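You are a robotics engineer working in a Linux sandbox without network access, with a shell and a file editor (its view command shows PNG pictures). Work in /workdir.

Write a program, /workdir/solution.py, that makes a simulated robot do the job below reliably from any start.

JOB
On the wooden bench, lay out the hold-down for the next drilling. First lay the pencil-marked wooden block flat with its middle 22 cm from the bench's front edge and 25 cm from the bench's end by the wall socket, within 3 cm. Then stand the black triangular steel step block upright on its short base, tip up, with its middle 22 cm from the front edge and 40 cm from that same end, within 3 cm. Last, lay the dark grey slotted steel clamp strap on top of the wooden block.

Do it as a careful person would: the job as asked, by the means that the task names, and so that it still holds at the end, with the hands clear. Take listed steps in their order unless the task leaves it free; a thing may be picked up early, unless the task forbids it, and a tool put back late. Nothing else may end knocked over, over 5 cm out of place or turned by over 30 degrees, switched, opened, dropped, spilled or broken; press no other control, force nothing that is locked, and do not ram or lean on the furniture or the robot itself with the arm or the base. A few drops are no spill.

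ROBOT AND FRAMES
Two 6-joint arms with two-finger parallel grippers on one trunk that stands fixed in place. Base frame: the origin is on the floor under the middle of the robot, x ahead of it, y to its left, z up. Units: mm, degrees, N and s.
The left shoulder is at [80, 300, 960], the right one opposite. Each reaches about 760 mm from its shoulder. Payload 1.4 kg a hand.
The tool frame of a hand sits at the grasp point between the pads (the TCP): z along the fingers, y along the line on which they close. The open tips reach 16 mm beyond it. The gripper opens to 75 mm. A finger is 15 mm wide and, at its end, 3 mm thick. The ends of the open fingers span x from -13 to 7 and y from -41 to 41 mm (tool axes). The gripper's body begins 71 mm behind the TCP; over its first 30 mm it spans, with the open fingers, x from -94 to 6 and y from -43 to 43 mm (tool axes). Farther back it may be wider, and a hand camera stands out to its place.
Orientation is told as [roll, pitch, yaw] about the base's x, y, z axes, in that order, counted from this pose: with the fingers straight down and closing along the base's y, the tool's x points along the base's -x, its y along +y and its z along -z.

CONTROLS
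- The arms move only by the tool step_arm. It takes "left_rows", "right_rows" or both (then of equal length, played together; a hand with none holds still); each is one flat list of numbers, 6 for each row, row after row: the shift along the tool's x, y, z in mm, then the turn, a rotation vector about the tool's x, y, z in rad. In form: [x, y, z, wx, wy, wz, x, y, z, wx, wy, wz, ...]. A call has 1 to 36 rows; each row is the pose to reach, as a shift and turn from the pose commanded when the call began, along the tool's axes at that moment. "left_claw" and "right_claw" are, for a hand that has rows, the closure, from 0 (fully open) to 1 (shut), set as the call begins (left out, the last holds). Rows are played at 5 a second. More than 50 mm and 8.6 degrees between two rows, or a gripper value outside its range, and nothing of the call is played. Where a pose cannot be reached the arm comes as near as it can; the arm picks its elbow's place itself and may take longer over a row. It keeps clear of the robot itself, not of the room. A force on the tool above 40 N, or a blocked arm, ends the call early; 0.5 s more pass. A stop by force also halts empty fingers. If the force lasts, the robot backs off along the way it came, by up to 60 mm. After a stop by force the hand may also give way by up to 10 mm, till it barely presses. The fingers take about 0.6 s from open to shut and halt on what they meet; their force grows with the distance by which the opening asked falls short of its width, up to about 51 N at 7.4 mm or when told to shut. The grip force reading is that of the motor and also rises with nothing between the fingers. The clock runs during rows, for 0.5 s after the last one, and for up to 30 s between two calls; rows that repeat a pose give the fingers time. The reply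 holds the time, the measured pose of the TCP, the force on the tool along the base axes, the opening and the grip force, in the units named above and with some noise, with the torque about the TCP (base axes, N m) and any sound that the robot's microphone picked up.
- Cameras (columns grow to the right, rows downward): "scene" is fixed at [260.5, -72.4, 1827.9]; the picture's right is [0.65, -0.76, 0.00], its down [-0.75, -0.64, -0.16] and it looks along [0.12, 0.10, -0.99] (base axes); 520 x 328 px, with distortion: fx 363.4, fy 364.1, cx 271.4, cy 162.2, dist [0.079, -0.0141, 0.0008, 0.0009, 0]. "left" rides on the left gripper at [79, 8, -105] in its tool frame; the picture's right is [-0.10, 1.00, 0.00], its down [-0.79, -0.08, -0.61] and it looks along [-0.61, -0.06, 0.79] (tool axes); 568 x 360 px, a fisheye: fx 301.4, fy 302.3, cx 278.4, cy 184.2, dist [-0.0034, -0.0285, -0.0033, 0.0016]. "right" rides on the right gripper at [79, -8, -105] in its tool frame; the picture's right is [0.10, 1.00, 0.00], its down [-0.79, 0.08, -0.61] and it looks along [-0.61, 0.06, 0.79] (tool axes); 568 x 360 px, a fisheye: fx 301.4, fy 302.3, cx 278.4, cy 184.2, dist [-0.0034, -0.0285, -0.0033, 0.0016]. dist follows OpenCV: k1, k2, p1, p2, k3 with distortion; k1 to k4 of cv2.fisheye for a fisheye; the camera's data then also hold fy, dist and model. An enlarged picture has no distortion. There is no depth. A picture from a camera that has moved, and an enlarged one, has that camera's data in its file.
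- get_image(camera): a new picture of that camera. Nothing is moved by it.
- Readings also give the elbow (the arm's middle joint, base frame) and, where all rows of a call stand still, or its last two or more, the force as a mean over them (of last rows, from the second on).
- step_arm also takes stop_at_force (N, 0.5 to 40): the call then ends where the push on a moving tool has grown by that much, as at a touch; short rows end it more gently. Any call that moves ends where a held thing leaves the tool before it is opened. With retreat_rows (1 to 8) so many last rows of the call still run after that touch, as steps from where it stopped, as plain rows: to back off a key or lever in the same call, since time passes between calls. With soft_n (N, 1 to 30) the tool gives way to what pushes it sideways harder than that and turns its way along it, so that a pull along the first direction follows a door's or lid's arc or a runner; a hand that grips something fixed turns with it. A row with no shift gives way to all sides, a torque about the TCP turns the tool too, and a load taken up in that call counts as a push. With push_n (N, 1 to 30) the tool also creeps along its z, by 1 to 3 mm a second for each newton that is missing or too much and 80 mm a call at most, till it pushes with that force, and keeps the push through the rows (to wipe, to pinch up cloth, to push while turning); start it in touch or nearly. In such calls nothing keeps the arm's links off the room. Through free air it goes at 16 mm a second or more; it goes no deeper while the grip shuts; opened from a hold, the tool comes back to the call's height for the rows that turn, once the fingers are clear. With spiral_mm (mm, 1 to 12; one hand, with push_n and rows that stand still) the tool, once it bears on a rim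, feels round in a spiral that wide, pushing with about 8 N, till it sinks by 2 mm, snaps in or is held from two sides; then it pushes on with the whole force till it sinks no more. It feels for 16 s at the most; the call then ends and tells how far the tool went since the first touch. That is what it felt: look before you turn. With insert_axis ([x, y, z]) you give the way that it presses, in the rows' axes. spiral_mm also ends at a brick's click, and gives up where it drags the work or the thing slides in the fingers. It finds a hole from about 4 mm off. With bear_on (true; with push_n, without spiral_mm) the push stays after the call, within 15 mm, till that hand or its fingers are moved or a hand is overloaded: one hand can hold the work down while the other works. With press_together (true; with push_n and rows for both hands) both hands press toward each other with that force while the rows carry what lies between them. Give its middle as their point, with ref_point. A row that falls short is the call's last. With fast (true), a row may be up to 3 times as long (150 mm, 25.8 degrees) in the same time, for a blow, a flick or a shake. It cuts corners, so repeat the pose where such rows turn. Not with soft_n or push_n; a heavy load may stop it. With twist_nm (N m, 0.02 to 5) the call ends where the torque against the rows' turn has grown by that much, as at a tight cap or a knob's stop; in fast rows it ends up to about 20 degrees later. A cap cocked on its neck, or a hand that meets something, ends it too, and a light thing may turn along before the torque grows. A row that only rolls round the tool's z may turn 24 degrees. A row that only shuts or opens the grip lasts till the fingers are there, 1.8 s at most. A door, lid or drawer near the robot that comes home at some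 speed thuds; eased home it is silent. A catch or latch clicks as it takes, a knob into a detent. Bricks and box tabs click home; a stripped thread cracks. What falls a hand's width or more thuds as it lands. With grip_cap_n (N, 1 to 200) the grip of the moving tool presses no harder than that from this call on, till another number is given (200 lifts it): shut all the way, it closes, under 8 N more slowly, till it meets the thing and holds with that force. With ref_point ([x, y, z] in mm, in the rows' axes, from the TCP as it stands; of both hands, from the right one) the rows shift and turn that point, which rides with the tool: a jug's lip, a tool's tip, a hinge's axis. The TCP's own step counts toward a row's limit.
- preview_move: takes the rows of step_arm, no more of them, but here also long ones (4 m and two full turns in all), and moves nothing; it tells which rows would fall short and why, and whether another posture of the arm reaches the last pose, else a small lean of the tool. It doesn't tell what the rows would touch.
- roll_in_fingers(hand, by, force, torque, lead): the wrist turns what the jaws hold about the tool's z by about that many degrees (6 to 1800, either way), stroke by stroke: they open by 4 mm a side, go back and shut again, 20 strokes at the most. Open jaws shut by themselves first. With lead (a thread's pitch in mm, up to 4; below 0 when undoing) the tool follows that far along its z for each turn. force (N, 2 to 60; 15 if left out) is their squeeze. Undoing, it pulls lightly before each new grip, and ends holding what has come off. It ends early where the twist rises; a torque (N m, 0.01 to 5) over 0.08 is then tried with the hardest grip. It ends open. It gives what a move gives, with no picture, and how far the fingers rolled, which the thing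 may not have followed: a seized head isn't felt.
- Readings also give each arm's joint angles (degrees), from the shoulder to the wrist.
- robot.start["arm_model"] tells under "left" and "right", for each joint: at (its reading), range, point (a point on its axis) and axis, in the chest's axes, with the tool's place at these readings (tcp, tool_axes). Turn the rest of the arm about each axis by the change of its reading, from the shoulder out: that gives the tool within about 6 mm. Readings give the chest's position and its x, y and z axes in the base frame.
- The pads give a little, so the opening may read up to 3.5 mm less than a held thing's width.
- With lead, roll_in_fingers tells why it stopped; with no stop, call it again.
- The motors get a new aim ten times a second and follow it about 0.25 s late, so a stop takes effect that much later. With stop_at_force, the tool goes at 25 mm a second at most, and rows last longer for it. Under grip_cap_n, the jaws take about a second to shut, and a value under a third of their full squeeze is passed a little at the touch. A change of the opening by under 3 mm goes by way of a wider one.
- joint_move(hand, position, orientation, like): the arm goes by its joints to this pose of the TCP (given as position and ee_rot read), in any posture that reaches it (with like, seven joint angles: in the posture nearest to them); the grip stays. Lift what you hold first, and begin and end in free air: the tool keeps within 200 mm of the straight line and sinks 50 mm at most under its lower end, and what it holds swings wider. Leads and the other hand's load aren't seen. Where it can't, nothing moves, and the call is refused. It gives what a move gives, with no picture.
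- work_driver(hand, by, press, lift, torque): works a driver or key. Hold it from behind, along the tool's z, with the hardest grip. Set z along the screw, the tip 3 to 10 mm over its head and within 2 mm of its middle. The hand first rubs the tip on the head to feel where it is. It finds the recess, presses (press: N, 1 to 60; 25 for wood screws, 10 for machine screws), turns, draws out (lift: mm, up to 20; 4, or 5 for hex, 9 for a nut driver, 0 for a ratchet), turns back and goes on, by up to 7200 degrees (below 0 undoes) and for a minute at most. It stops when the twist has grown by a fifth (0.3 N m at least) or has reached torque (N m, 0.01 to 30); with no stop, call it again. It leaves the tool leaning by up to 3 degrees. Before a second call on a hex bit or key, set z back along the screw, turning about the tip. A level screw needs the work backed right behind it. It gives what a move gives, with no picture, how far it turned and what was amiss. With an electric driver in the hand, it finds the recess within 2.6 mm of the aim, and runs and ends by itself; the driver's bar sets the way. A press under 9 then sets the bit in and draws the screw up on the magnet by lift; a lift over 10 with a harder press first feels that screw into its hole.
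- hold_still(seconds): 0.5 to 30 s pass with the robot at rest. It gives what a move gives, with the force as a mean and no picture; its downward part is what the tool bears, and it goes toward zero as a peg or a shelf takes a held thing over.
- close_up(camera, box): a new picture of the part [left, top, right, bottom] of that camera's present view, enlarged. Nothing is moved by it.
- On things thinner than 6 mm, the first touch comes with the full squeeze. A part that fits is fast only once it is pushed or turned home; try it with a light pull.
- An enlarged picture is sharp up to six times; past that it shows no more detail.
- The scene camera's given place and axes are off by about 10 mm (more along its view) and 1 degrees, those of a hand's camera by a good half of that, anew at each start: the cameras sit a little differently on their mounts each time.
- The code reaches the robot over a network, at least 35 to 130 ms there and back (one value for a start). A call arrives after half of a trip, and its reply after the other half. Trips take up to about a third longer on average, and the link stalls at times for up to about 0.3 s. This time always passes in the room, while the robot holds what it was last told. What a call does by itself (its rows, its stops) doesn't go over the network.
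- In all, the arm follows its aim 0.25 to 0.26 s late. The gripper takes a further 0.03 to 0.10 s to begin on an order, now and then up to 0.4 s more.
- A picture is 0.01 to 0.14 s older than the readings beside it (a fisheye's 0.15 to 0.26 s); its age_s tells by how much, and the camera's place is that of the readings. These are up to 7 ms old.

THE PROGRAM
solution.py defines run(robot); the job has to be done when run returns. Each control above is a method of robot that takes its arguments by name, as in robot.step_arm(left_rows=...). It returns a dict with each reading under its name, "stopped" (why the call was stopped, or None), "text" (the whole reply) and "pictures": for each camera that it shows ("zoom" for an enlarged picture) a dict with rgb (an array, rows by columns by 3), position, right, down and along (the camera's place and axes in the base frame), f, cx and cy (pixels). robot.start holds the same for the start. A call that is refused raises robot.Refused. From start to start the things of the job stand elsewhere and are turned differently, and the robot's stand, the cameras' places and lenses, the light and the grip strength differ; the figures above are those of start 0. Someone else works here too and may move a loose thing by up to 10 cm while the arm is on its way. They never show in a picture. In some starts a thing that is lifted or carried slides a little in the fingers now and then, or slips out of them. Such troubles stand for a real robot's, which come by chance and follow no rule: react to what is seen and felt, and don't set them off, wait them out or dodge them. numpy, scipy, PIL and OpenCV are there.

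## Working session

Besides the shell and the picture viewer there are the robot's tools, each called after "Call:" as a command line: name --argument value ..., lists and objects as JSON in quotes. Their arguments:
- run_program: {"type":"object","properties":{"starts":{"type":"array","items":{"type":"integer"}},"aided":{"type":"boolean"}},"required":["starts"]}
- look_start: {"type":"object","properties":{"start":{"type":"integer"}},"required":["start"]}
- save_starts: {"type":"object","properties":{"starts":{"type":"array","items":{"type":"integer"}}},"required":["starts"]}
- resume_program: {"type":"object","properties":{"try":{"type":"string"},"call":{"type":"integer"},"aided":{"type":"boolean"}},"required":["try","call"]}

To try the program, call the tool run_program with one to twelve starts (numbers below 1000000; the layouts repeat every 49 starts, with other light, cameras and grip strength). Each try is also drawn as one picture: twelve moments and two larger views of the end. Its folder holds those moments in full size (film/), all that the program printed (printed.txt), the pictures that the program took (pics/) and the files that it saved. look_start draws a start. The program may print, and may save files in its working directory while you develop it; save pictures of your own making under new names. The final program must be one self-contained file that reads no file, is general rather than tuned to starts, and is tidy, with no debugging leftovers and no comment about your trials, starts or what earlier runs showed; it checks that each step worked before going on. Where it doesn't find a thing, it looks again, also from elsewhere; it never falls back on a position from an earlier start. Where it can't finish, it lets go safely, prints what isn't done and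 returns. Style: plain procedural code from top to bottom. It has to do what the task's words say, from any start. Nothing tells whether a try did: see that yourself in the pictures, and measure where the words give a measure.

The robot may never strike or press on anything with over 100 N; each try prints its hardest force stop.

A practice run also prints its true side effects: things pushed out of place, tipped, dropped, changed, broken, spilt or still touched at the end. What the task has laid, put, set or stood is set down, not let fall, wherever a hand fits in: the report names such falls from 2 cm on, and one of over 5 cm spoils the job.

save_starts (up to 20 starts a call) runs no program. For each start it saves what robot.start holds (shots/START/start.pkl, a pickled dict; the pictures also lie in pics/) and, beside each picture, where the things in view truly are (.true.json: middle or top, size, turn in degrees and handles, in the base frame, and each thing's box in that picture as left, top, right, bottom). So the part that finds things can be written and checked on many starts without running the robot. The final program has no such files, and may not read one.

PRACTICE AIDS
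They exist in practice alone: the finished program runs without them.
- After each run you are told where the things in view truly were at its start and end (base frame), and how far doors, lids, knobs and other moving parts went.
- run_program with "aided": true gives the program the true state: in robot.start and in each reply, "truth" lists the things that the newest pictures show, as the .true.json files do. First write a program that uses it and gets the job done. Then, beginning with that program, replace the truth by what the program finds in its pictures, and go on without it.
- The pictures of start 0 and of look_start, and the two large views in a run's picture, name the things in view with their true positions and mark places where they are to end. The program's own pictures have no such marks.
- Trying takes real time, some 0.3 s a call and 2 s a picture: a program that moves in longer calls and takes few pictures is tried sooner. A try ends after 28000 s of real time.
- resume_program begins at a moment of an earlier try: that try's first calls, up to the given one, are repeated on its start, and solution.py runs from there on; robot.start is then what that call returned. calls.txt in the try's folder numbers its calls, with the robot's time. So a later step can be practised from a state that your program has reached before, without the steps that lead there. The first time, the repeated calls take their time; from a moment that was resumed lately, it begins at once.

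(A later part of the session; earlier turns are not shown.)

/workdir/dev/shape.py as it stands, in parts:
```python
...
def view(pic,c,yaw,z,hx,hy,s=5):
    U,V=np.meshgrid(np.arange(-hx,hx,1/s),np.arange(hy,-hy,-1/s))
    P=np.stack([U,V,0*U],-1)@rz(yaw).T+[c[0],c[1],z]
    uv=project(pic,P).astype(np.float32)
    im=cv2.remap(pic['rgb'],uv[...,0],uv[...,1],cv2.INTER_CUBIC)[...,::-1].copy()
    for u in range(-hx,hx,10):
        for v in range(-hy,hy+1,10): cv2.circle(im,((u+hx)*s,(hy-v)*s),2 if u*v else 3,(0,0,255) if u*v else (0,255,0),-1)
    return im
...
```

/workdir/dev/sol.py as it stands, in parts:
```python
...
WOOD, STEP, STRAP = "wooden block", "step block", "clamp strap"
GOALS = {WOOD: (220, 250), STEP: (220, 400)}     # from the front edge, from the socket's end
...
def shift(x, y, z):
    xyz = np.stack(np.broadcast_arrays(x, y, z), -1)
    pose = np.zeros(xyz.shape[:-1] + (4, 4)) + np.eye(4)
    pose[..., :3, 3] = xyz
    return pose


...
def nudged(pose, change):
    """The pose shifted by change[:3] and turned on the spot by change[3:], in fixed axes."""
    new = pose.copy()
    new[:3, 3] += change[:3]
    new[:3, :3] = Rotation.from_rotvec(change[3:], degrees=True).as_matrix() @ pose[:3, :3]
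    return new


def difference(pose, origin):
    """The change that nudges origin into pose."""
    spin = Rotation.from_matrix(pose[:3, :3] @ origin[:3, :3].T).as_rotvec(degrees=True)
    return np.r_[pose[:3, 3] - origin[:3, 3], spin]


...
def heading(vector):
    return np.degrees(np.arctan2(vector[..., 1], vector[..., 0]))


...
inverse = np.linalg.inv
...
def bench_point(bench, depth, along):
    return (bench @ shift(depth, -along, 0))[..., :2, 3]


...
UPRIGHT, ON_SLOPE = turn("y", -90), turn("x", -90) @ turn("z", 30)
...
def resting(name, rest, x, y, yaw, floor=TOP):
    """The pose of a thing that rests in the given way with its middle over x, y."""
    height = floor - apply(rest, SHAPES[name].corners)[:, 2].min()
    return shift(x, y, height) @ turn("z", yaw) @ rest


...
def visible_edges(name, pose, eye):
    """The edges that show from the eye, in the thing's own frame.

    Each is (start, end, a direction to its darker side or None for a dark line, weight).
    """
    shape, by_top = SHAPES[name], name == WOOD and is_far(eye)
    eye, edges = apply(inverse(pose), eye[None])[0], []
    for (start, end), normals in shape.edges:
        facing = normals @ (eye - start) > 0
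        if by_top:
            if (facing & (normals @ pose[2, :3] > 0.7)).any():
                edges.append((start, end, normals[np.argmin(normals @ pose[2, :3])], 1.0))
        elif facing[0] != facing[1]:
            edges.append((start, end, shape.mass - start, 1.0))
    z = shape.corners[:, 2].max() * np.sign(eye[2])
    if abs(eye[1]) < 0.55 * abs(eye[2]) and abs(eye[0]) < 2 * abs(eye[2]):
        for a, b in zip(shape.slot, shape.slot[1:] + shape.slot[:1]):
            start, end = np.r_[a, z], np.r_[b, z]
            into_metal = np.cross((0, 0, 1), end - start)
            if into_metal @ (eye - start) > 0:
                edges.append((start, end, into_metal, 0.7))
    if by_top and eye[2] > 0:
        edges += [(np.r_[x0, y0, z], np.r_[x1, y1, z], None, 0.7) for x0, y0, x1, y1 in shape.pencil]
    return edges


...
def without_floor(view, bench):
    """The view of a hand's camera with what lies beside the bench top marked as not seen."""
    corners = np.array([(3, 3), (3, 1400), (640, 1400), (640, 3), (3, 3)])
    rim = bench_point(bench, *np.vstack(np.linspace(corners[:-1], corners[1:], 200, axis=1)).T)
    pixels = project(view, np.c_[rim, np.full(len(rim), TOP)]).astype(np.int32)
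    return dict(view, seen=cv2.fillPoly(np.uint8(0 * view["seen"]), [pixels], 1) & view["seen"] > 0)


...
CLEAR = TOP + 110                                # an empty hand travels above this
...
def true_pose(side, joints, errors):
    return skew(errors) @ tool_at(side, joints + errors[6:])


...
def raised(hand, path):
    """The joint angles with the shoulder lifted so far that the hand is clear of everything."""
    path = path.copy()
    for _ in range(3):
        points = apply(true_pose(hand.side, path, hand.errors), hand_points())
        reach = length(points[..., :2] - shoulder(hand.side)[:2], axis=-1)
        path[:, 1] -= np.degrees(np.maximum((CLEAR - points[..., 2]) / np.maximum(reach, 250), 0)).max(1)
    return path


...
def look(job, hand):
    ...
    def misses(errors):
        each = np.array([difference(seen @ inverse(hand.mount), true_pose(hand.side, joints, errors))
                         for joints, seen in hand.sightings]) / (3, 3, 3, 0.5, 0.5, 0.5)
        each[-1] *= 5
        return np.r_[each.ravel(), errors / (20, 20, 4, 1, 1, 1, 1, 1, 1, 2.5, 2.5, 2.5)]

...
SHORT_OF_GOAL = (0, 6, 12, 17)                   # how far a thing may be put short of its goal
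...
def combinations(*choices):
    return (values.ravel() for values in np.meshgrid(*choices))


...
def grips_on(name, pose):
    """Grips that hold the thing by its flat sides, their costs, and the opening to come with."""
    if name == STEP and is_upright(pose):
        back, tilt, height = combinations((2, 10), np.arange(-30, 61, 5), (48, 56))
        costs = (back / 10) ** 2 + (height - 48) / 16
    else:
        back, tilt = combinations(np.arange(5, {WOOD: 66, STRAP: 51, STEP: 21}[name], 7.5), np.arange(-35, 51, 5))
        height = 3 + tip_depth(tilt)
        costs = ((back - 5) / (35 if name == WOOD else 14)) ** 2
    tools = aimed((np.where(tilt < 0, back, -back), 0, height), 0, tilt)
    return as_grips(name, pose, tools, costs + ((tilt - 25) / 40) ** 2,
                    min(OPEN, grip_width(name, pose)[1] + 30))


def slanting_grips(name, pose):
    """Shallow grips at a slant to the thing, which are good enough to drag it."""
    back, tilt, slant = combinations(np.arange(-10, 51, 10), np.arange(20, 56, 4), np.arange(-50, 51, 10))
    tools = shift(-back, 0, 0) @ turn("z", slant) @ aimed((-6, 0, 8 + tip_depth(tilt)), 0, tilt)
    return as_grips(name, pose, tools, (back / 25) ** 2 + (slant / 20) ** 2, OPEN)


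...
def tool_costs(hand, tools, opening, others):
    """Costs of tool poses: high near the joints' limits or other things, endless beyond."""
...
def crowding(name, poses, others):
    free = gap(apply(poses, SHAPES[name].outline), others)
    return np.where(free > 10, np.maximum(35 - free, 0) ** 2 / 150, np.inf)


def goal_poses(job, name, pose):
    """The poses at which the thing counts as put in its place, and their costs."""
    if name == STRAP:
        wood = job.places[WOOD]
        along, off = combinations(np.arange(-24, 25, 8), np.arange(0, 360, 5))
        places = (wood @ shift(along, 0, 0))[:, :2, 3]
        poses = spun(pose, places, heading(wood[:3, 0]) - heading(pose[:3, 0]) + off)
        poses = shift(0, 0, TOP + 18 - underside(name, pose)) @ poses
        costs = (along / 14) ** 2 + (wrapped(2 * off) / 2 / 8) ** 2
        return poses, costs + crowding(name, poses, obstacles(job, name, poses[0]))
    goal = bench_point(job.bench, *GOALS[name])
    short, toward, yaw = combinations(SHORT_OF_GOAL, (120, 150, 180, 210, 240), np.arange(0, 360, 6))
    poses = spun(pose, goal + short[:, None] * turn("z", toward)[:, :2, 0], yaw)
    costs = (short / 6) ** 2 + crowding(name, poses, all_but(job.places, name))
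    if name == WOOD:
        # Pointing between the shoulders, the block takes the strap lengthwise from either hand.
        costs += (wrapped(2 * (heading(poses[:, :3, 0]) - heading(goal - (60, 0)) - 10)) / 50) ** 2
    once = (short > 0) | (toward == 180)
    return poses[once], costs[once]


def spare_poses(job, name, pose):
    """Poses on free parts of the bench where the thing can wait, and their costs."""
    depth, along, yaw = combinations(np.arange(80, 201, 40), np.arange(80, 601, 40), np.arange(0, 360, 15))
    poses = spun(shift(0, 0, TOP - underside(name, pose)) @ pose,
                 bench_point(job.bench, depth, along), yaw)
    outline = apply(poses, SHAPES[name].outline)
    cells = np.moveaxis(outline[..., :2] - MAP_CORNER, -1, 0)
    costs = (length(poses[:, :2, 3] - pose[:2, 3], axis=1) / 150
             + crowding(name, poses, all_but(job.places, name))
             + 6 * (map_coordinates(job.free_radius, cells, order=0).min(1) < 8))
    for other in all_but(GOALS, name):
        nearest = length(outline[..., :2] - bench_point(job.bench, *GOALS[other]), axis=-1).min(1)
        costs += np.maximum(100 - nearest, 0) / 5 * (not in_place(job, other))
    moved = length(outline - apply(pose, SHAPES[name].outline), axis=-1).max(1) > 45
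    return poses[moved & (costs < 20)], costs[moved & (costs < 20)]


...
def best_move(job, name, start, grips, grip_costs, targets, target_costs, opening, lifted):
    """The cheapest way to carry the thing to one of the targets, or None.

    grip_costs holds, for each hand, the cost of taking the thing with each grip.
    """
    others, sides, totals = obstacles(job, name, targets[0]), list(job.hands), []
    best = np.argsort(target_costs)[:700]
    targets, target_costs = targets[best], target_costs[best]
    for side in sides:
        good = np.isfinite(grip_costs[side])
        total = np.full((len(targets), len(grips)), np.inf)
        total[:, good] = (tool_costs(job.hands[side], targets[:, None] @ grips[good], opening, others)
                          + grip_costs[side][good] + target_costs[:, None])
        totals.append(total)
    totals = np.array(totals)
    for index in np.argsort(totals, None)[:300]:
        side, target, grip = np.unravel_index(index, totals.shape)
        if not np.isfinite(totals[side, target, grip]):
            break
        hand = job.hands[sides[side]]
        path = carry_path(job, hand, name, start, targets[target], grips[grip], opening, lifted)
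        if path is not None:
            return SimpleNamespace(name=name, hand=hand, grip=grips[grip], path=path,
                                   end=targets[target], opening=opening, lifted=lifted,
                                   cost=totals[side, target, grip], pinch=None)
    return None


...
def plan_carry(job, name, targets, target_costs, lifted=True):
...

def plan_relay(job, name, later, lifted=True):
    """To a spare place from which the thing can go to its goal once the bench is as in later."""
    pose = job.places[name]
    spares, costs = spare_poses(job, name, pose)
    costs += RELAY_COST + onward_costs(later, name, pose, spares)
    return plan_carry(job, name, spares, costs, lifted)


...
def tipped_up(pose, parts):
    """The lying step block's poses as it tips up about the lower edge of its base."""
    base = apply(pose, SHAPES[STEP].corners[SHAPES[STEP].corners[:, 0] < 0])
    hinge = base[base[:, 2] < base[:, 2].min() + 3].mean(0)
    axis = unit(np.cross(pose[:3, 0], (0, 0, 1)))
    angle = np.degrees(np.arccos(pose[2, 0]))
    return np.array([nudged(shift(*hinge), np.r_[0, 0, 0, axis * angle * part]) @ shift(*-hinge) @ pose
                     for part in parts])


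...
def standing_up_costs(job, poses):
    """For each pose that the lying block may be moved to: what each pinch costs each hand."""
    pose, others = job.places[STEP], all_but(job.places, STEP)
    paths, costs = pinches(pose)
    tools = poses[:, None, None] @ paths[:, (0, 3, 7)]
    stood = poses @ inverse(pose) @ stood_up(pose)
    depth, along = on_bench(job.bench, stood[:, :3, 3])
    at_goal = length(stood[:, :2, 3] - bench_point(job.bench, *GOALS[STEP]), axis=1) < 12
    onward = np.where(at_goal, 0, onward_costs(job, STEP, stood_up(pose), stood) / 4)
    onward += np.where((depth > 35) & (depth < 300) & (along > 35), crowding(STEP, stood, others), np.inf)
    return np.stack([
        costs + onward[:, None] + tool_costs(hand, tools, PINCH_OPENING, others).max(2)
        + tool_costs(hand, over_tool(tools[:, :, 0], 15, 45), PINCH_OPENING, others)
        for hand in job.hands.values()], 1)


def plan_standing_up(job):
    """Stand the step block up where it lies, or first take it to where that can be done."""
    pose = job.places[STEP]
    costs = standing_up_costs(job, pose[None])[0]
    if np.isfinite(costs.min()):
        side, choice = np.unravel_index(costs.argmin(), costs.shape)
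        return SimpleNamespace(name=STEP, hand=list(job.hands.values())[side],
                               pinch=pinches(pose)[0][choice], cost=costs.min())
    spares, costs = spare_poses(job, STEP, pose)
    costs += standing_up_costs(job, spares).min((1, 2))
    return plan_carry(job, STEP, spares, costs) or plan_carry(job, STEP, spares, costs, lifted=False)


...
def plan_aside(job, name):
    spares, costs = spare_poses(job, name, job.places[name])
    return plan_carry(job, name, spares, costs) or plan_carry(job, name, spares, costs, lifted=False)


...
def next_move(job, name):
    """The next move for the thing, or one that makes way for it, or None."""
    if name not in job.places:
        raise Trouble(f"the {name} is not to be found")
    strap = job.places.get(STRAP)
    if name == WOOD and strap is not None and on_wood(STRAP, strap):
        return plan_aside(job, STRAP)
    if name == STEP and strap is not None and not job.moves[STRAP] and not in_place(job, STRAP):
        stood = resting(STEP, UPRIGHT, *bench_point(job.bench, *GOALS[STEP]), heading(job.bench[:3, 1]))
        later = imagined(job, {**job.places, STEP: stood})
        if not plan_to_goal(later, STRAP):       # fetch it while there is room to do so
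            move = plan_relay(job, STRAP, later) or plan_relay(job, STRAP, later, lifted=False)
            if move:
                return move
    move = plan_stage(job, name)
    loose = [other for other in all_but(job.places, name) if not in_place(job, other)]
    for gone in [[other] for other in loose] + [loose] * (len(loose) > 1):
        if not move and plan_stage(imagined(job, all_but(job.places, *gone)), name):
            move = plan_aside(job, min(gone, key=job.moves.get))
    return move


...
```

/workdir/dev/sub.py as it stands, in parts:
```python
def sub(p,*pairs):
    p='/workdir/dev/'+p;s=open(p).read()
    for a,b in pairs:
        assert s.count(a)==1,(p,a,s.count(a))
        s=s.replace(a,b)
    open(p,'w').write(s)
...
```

```bash
cd /workdir/dev; for d in ../runs/024*; do echo $d $(grep -c . $d/printed.txt) $(tail -1 $d/printed.txt | cut -c1-80); grep -h -i Trouble $d/out.txt | cut -c1-140; done; cat sub.py; cat tail.py | head -70
```

```text
../runs/024_start22 0
Trouble: the wooden block is no longer where it was
../runs/024_start24 0
../runs/024_start31 0
../runs/024_start36 0
Trouble: stopped in row 2 (right hand): the held thing left the tool; the commanded pose is now the measured one
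../runs/024_start38 0
../runs/024_start39 0
../runs/024_start40 0
../runs/024_start41 0
Trouble: stopped in row 2 (left hand): the arm was blocked; the commanded pose is now the measured one
../runs/024_start43 0
../runs/024_start44 0
Trouble: the wooden block is no longer where it was
../runs/024_start46 0
Trouble: the wooden block is no longer where it was
../runs/024_start47 0
def sub(p,*pairs):
    p='/workdir/dev/'+p;s=open(p).read()
    for a,b in pairs:
        assert s.count(a)==1,(p,a,s.count(a))
        s=s.replace(a,b)
    open(p,'w').write(s)
def between(p,a,b,new):
    p='/workdir/dev/'+p;s=open(p).read();i=s.index(a);j=s.index(b,i) if b else len(s)
    open(p,'w').write(s[:i]+new+s[j:])


# ======== development logging (not part of the final program)
import sys as _sys, pickle as _pk, time as _time, traceback as _tb
_LOG=[];_S=SimpleNamespace(t=0,truth={},job=None)
_TN={WOOD:'wooden block',STEP:'steel step block',STRAP:'steel clamp strap'}
np.set_printoptions(suppress=True,linewidth=200,precision=1)
class _Proxy:
    def __init__(s,r): s._r=r;s.start=r.start;s.Refused=r.Refused;_LOG.append(('start',{},r.start))
    def __getattr__(s,n):
        def f(**k):
            r=getattr(s._r,n)(**k);_LOG.append((n,k,r));_S.t=r.get('t',_S.t)
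            if r.get('truth'): _S.truth.update({t['name']:t for t in r['truth']})
            if n=='step_arm':
                h=_S.job.hands['left' if 'left_rows' in k else 'right']
                rd=pose_read(r,h.side);q=joints_for(h.side,rd)
                print(f"   #{len(_LOG)-1} {_S.t:.0f}s {h.side[0]} n{len(k[h.side+'_rows'])//6}",true_pose(h.side,q,h.errors)[:3,3],'off',rd[:3,3]-tool_at(h.side,h.aim)[:3,3],'dq',q-h.aim,'w',r[h.side+'_grip_width'],'L%.1f'%h.load,r['stopped'] or '',file=_S.mv)
            elif n=='joint_move': print('   JM',r['text'][-200:].replace('\n',' ') if r['stopped'] else '',r[k['hand']+'_position'],np.array(k['position']),file=_S.mv)
            return r
        return f
def _p(*a): print(f'#{len(_LOG)-1}',*a);print('>>',*a,file=_S.mv)
def _wrap(name,after=None,before=None):
    f=globals()[name]
    def g(*a,**k):
        if before: before(*a,**k)
        t=_time.process_time();r=f(*a,**k)
        if after: _S.dt=_time.process_time()-t;after(r,*a,**k)
        return r
    globals()[name]=g
def _desc(job,n,P):
    return '%s %.0f,%.0f z%.0f y%.0f r%d'%(n[:4] if n!=STRAP else 'strp',*on_bench(job.bench,P[:3,3]),underside(n,P)-TOP,heading(P[:3,2 if is_upright(P) else 0]),np.argmax([r[2,:3]@P[2,:3] for r in SHAPES[n].rests]))
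def _places(r,job,*a): _p('PLACES',' | '.join(_desc(job,n,P) for n,P in job.places.items()))
def _tr(job,n):
    if not _S.truth: return ''
    t=_S.truth.get(_TN[n])
    return t and f"T{t['centre']} y{t['yaw']} t{t['tilt']} {t['foot_top_z']}"
def _setjob(job,*a): _S.job=job
_wrap('leave_start',before=_setjob)
_wrap('survey',_places);_wrap('get_bearings',lambda r,job:(_p('bench',job.bench[:2,3],'%.1f'%heading(job.bench[:3,0]),'lift %.0f'%job.scene_lift)))
_wrap('look',lambda r,job,h:_p('look',h.side[0],r[1],'m%.2f'%h.mount_match,h.errors[6:]))
_wrap('next_move',lambda m,job,n:m and (_p('PINCH',m.hand.side,'c%.1f'%m.cost,'%.0fs'%_S.dt) if m.pinch is not None else _p('MOVE',m.hand.side,_desc(job,m.name,m.end),'c%.0f t%.0f'%(m.cost,np.degrees(np.arcsin(-(m.end@m.grip)[2,0]))),'' if m.lifted else 'drag','h%.0f'%(underside(m.name,m.path[0])-TOP),'%.0fs'%_S.dt)))
_wrap('best_fit',lambda r,job,v,n,g:print('   fit',n,'%.2f'%r[0],r[1] is not None and _desc(job,n,r[1]),file=_S.mv))
_wrap('take',lambda r,job,h,n,*a,**k:_p('took w',h.width,off_aim(h),_tr(job,n)))
_wrap('rest_on_bench',lambda r,job,h,*a:_p('down w',h.width,off_aim(h),_tr(job,_S.n)),lambda job,h,*a:(setattr(_S,'n',h.holds),_p('over w',h.width,off_aim(h),_tr(job,h.holds))))
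_ST=[]
def _keep(tag,job,h,n,view,P): _ST.append(dict(tag=tag,call=len(_LOG)-1,name=n,view=dict(view,rgb=view['rgb'].astype(np.uint8)),expected=P,tool=believed(h),width=h.width,truth=_S.truth.get(_TN[n]),places=dict(job.places),bench=job.bench))
_wrap('glance',lambda v,job,h:setattr(_S,'view',v))
_cst=confirm_place
def confirm_place(job,v,n):
    m,P=fit_resting(view_for(job,v,n),n,job.places[n],0.001);h=min(job.hands.values(),key=lambda h:length(believed(h)[:3,3]-P[:3,3]))
    _keep('pre',job,h,n,v,job.places[n]);_p('pre %.2f'%m,difference(P,job.places[n])[[0,1,5]])
    return _cst(job,v,n)
_run=run
def run(robot):
    _sys.stdout=open('out.txt','w',buffering=1);_S.mv=open('mv.txt','w',buffering=1)
    try: _run(_Proxy(robot))
    except Exception: _tb.print_exc(file=_sys.stdout)
    _pk.dump(_LOG,open('log.pkl','wb'));_pk.dump(_ST,open('st.pkl','wb'))
```

```bash
cd /workdir/runs; grep -n -B8 -A8 "blocked" 024_start41/mv.txt | cut -c1-190; echo; cat 024_start41/out.txt | cut -c1-170 | head -40; grep -l "blocked" 02*/out.txt
```

```text
96->> pre 0.97 [-3.6  0.4 -0.1]
97-   #91 181s l n6 [513.5   8.2 947.6] off [-0.  -0.1 -0.4] dq [ 0.   0.1 -0.1  0.1 -0.2  0.2] w 54.5 L0.0 
98-   #92 183s l n5 [512.2   7.5 947.7] off [-1.3 -0.8 -0.4] dq [-0.   0.1 -0.1  0.3 -0.3  0.1] w 25.5 L0.0 
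99->> took w 25.5 [-1.3 -0.8 -0.4] T[529.0, 12.0, 942.0] y-180.0 t0 [900.0, 984.0]
100-   #93 185s l n6 [514.1   9.5 965.5] off [-0.9 -0.3 -2.6] dq [ 0.   0.   0.5 -0.3 -0.4  0.4] w 25.5 L5.3 
101-   #94 192s l n30 [615.5 -58.7 980.5] off [ 0.4  1.2 12.9] dq [ 0.2 -1.5  0.9 -0.9 -0.4  0.5] w 25.5 L5.3 
102-   #95 192s l n2 [616.5 -59.6 975.7] off [1.5 0.3 7.9] dq [ 0.1 -0.1 -1.   0.4  0.   0.1] w 25.5 L5.3 
103-   #96 193s l n2 [614.9 -59.2 961.7] off [ 0.1  0.4 -6.3] dq [-0.   0.2  0.7 -0.5  0.3 -0.2] w 25.5 L5.3 
104:   #97 195s l n2 [607.7 -55.7 950.7] off [ -6.6   3.3 -18. ] dq [ 0.   0.6  0.7  2.1 -0.3 -0.2] w 25.2 L5.3 stopped in row 2 (left hand): the arm was blocked; the commanded pose is now t
105->> over w 25.5 [0.  0.1 0. ] T[631.0, -44.0, 943.0] y-124.0 t1 [900.0, 985.0]
106-   #99 198s l n5 [611.3 -58.8 949.7] off [ 3.5 -2.9  7.3] dq [-0.1  0.6 -1.8  0.1  0.   0. ] w 25.5 L0.0 
107->> down w 25.5 [ 3.5 -2.9  7.3] T[635.0, -46.0, 942.0] y-124.0 t1 [900.0, 984.0]
108-   #100 200s l n5 [613.8 -60.  948.3] off [ 5.8 -3.9  6.1] dq [-0.   0.3 -0.5 -2.  -0.1  0.2] w 55.5 L0.0 
109-   #101 202s l n7 [610.5 -58.5 988.5] off [ 4.5 -3.9 10.7] dq [-0.1 -0.  -0.7 -1.6 -0.1  0.1] w 55.5 L0.0 
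110-   #102 203s l n5 [ 583.   -39.5 1018.1] off [-2.3 -0.  -0.2] dq [-0.1 -0.8  1.4 -0.6 -0.3  0.3] w 75.0 L0.0 
111-   #103 211s l n36 [ 149.9  468.4 1026.1] off [ 2.   0.3 12.5] dq [ 0.  -3.6 -0.2 -1.1 -0.9  1.1] w 75.0 L0.0 
112-   #104 213s l n5 [ 146.6  468.8 1013.1] off [-1.7  0.9 -2. ] dq [ 0.9  0.2  0.3 -0.2 -0.6  0.9] w 75.0 L0.0 

#20 look l True m0.95 [ 0.   0.4  0.4  2.5 -0.4 -1.2]
#24 look r True m0.92 [-0.4 -0.1  0.1  1.9  0.9  2.3]
#25 bench [406.6 336. ] -0.5 lift -3
#25 PLACES strp 123,551 z0 y-130 r0 | wood 124,101 z0 y-1 r0 | step 61,335 z0 y-177 r0
#25 MOVE left wood 220,250 z0 y5 r0 c1 t40  h20 0s
#28 look l True m0.95 [-0.2  0.3  0.3  3.  -0.3 -1.6]
#28 pre 0.85 [-0.3 -0.5  0.4]
#33 pre 0.75 [ 0.5  2.8 -0.5]
#35 took w 49.2 [ 0.1 -0.6 -1.1] T[542.0, 244.0, 909.0] y1.0 t0 [900.0, 919.0]
#40 over w 49.2 [ 0.   0.  -2.2] T[637.0, 99.0, 910.0] y7.0 t1 [900.0, 921.0]
#41 down w 49.2 [-0.5 -0.2  8.8] T[637.0, 98.0, 911.0] y7.0 t1 [900.0, 922.0]
#53 PLACES strp 123,551 z0 y-130 r0 | wood 218,249 z0 y6 r0 | step 61,335 z0 y-177 r0
#53 PINCH left c0.1 1s
#56 look l True m0.97 [-0.5  0.1  0.3  4.3  0.4 -1.7]
#56 pre 0.99 [-0.1 -0.9  0.2]
#60 pre 0.99 [2.1 1.1 0.1]
#62 took w 19.5 [-0.5  0.7 -1.4] T[479.0, 13.0, 913.0] y64.0 t90 [900.0, 926.0]
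#68 over w 19.5 [ 3.5 -1.6  1.9] T[516.0, 11.0, 944.0] y-178.0 t18 [900.0, 988.0]
#69 down w 19.5 [ 5.5 -1.   6.5] T[518.0, 11.0, 944.0] y-178.0 t14 [900.0, 988.0]
#81 PLACES strp 123,551 z0 y-130 r0 | wood 218,249 z0 y6 r0 | step 111,336 z0 y1 r2
#81 MOVE left step 220,400 z0 y55 r2 c1 t55  h20 1s
#85 look l True m0.97 [-0.9  0.7  0.2  4.   0.  -3.1]
#85 pre 0.85 [-1.8 -1.4 -2. ]
#90 pre 0.97 [-3.6  0.4 -0.1]
#92 took w 25.5 [-1.3 -0.8 -0.4] T[529.0, 12.0, 942.0] y-180.0 t0 [900.0, 984.0]
Trouble: stopped in row 2 (left hand): the arm was blocked; the commanded pose is now the measured one
#98 over w 25.5 [0.  0.1 0. ] T[631.0, -44.0, 943.0] y-124.0 t1 [900.0, 985.0]
#99 down w 25.5 [ 3.5 -2.9  7.3] T[635.0, -46.0, 942.0] y-124.0 t1 [900.0, 984.0]
#111 PLACES strp 123,551 z0 y-130 r0 | wood 218,249 z0 y6 r0 | step 216,393 z0 y54 r2
#111 MOVE right strp 80,480 z0 y125 r0 c8 t30  h20 1s
#114 look r True m0.92 [-0.2 -0.1  0.1  1.9  0.4  2.8]
#114 pre 0.97 [0.2 0.4 0.6]
#120 pre 0.97 [-0.9  1.  -0.4]
#122 took w 26.8 [0.3 0.4 0.4] T[543.0, -204.0, 910.0] y141.0 t0 [900.0, 920.0]
#126 over w 26.8 [ 1.   0.4 -0.1] T[501.0, -128.0, 911.0] y35.0 t1 [900.0, 921.0]
#127 down w 26.8 [ 0.5  0.8 10.1] T[501.0, -128.0, 911.0] y35.0 t2 [900.0, 921.0]
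#139 PLACES strp 81,476 z0 y125 r0 | wood 218,249 z0 y6 r0 | step 216,393 z0 y54 r2
#139 MOVE left strp 218,249 z18 y-174 r0 c1 t45  h38 0s
#143 look l True m0.97 [-0.5  0.3  0.4  4.2 -0.2 -2.6]
#143 pre 0.90 [ 0.3 -1.  -0.7]
024_start41/out.txt
```

```bash
cd /workdir/dev; cat > /tmp/e.py <<'E'
import sys; sys.path.insert(0,'/workdir/dev')
from sub import sub
sub('parts/30_things.py',
("        edges += [(np.r_[x0, y0, z], np.r_[x1, y1, z], None, 0.7) for x0, y0, x1, y1 in shape.pencil]",
 "        edges += [(np.r_[line[:2], z], np.r_[line[2:], z], None, 0.7) for line in shape.pencil]"))
sub('parts/35_hand_cam.py',
("    return dict(view, seen=cv2.fillPoly(np.uint8(0 * view[\"seen\"]), [pixels], 1) & view[\"seen\"] > 0)",
 "    over_bench = cv2.fillPoly(np.zeros(view[\"seen\"].shape, np.uint8), [pixels], 1) > 0\n    return dict(view, seen=view[\"seen\"] & over_bench)"))
sub('parts/40_move.py',
("        path[:, 1] -= np.degrees(np.maximum((CLEAR - points[..., 2]) / np.maximum(reach, 250), 0)).max(1)",
 "        too_low = np.maximum(CLEAR - points[..., 2], 0)\n        path[:, 1] -= np.degrees(too_low / np.maximum(reach, 250)).max(1)"))
sub('parts/50_look.py',
("""        each = np.array([difference(seen @ inverse(hand.mount), true_pose(hand.side, joints, errors))
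                         for joints, seen in hand.sightings]) / (3, 3, 3, 0.5, 0.5, 0.5)""",
"""        each = np.array([difference(seen @ inverse(hand.mount), true_pose(hand.side, at, errors))
                         for at, seen in hand.sightings]) / (3, 3, 3, 0.5, 0.5, 0.5)"""))
sub('parts/60_plan.py',
("        back, tilt = combinations(np.arange(5, {WOOD: 66, STRAP: 51, STEP: 21}[name], 7.5), np.arange(-35, 51, 5))",
 "        farthest = {WOOD: 66, STRAP: 51, STEP: 21}[name]\n        back, tilt = combinations(np.arange(5, farthest, 7.5), np.arange(-35, 51, 5))"),
("    back, tilt, slant = combinations(np.arange(-10, 51, 10), np.arange(20, 56, 4), np.arange(-50, 51, 10))",
 "    back, tilt, slant = combinations(np.arange(-10, 51, 10), np.arange(20, 56, 4),\n                                     np.arange(-50, 51, 10))"),
("    short, toward, yaw = combinations(SHORT_OF_GOAL, (120, 150, 180, 210, 240), np.arange(0, 360, 6))",
 "    short, toward, yaw = combinations(SHORT_OF_GOAL, np.arange(120, 241, 30), np.arange(0, 360, 6))"),
("    depth, along, yaw = combinations(np.arange(80, 201, 40), np.arange(80, 601, 40), np.arange(0, 360, 15))",
 "    depth, along, yaw = combinations(np.arange(80, 201, 40), np.arange(80, 601, 40),\n                                     np.arange(0, 360, 15))"),
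("""        total[:, good] = (tool_costs(job.hands[side], targets[:, None] @ grips[good], opening, others)
""","""        tools = targets[:, None] @ grips[good]
        total[:, good] = (tool_costs(job.hands[side], tools, opening, others)
"""),
("""    return np.array([nudged(shift(*hinge), np.r_[0, 0, 0, axis * angle * part]) @ shift(*-hinge) @ pose
                     for part in parts])""",
"""    hinges = [nudged(shift(*hinge), np.r_[0, 0, 0, axis * angle * part]) for part in parts]
    return np.array(hinges) @ shift(*-hinge) @ pose"""),
("    onward += np.where((depth > 35) & (depth < 300) & (along > 35), crowding(STEP, stood, others), np.inf)",
 "    well_on_bench = (depth > 35) & (depth < 300) & (along > 35)\n    onward += np.where(well_on_bench, crowding(STEP, stood, others), np.inf)"),
("""    return plan_carry(job, STEP, spares, costs) or plan_carry(job, STEP, spares, costs, lifted=False)""",
 """    return plan_carry_or_drag(job, STEP, spares, costs)"""),
("""def plan_relay(job, name, later, lifted=True):""",
"""def plan_carry_or_drag(job, name, targets, target_costs):
    return (plan_carry(job, name, targets, target_costs)
            or plan_carry(job, name, targets, target_costs, lifted=False))


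def plan_relay(job, name, later, lifted=True):"""))
sub('parts/70_job.py',
("""    spares, costs = spare_poses(job, name, job.places[name])
    return plan_carry(job, name, spares, costs) or plan_carry(job, name, spares, costs, lifted=False)""",
"""    return plan_carry_or_drag(job, name, *spare_poses(job, name, job.places[name]))"""),
("""        stood = resting(STEP, UPRIGHT, *bench_point(job.bench, *GOALS[STEP]), heading(job.bench[:3, 1]))
""","""        goal = bench_point(job.bench, *GOALS[STEP])
        stood = resting(STEP, UPRIGHT, *goal, heading(job.bench[:3, 1]))
"""))
E
python /tmp/e.py && ./mk.sh final && awk 'length>100{print FNR": "length}' sol.py; python - <<'E'
import ast,re
s=open('/workdir/solution.py').read();t=ast.parse(s)
names=[n.name for n in t.body if isinstance(n,(ast.FunctionDef,ast.ClassDef))]
for n in t.body:
    if isinstance(n,ast.Assign):
        for x in ast.walk(n.targets[0]):
            if isinstance(x,ast.Name): names.append(x.id)
print([n for n in names if len(re.findall(r'\b'+n+r'\b',s))<2])
E
grep -n "print\|open(\|truth" /workdir/solution.py; time python t_plan.py 2>&1 | tail -5
```

```text
1549 sol.py
['run']
1525:        print("Trouble:", trouble)
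1542:            print("Done: the block, the step block and the strap are in their places.")
1549:    print("Not done, or not seen to be in its place:", ", ".join(not_done(job) or SHAPES))
44 wo:l c0 t40 d12 @220,250 | ^l c0.0 | st:r c0 t40 d2 @220,400 | cl:r c4 t45 d20 @212,251 a5 | 2s
45 wo:r c0 t35 d5 @220,250 | ^l c0.0 | st:r c0 t25 d2 @220,400 | cl:r c0 t35 d5 @220,250 a0 | 3s
46 wo:l c0 t40 d12 @220,250 | ^l c0.0 | st:r c0 t40 d2 @220,400 | cl:l c1 t45 d12 @220,250 a0 | 2s
47 wo:l c0 t40 d12 @220,250 | ^l c0.0 | st:r c0 t40 d2 @220,400 | cl:r c4 t45 d20 @212,251 a5 | 2s
48 wo:l c1 t45 d12 @220,250 | ^l c0.0 | st:r c0 t35 d2 @220,400 | cl:r c1 t45 d12 @212,250 a0 | 2s
real	3m18.945s
user	3m0.983s
sys	0m11.274s
```

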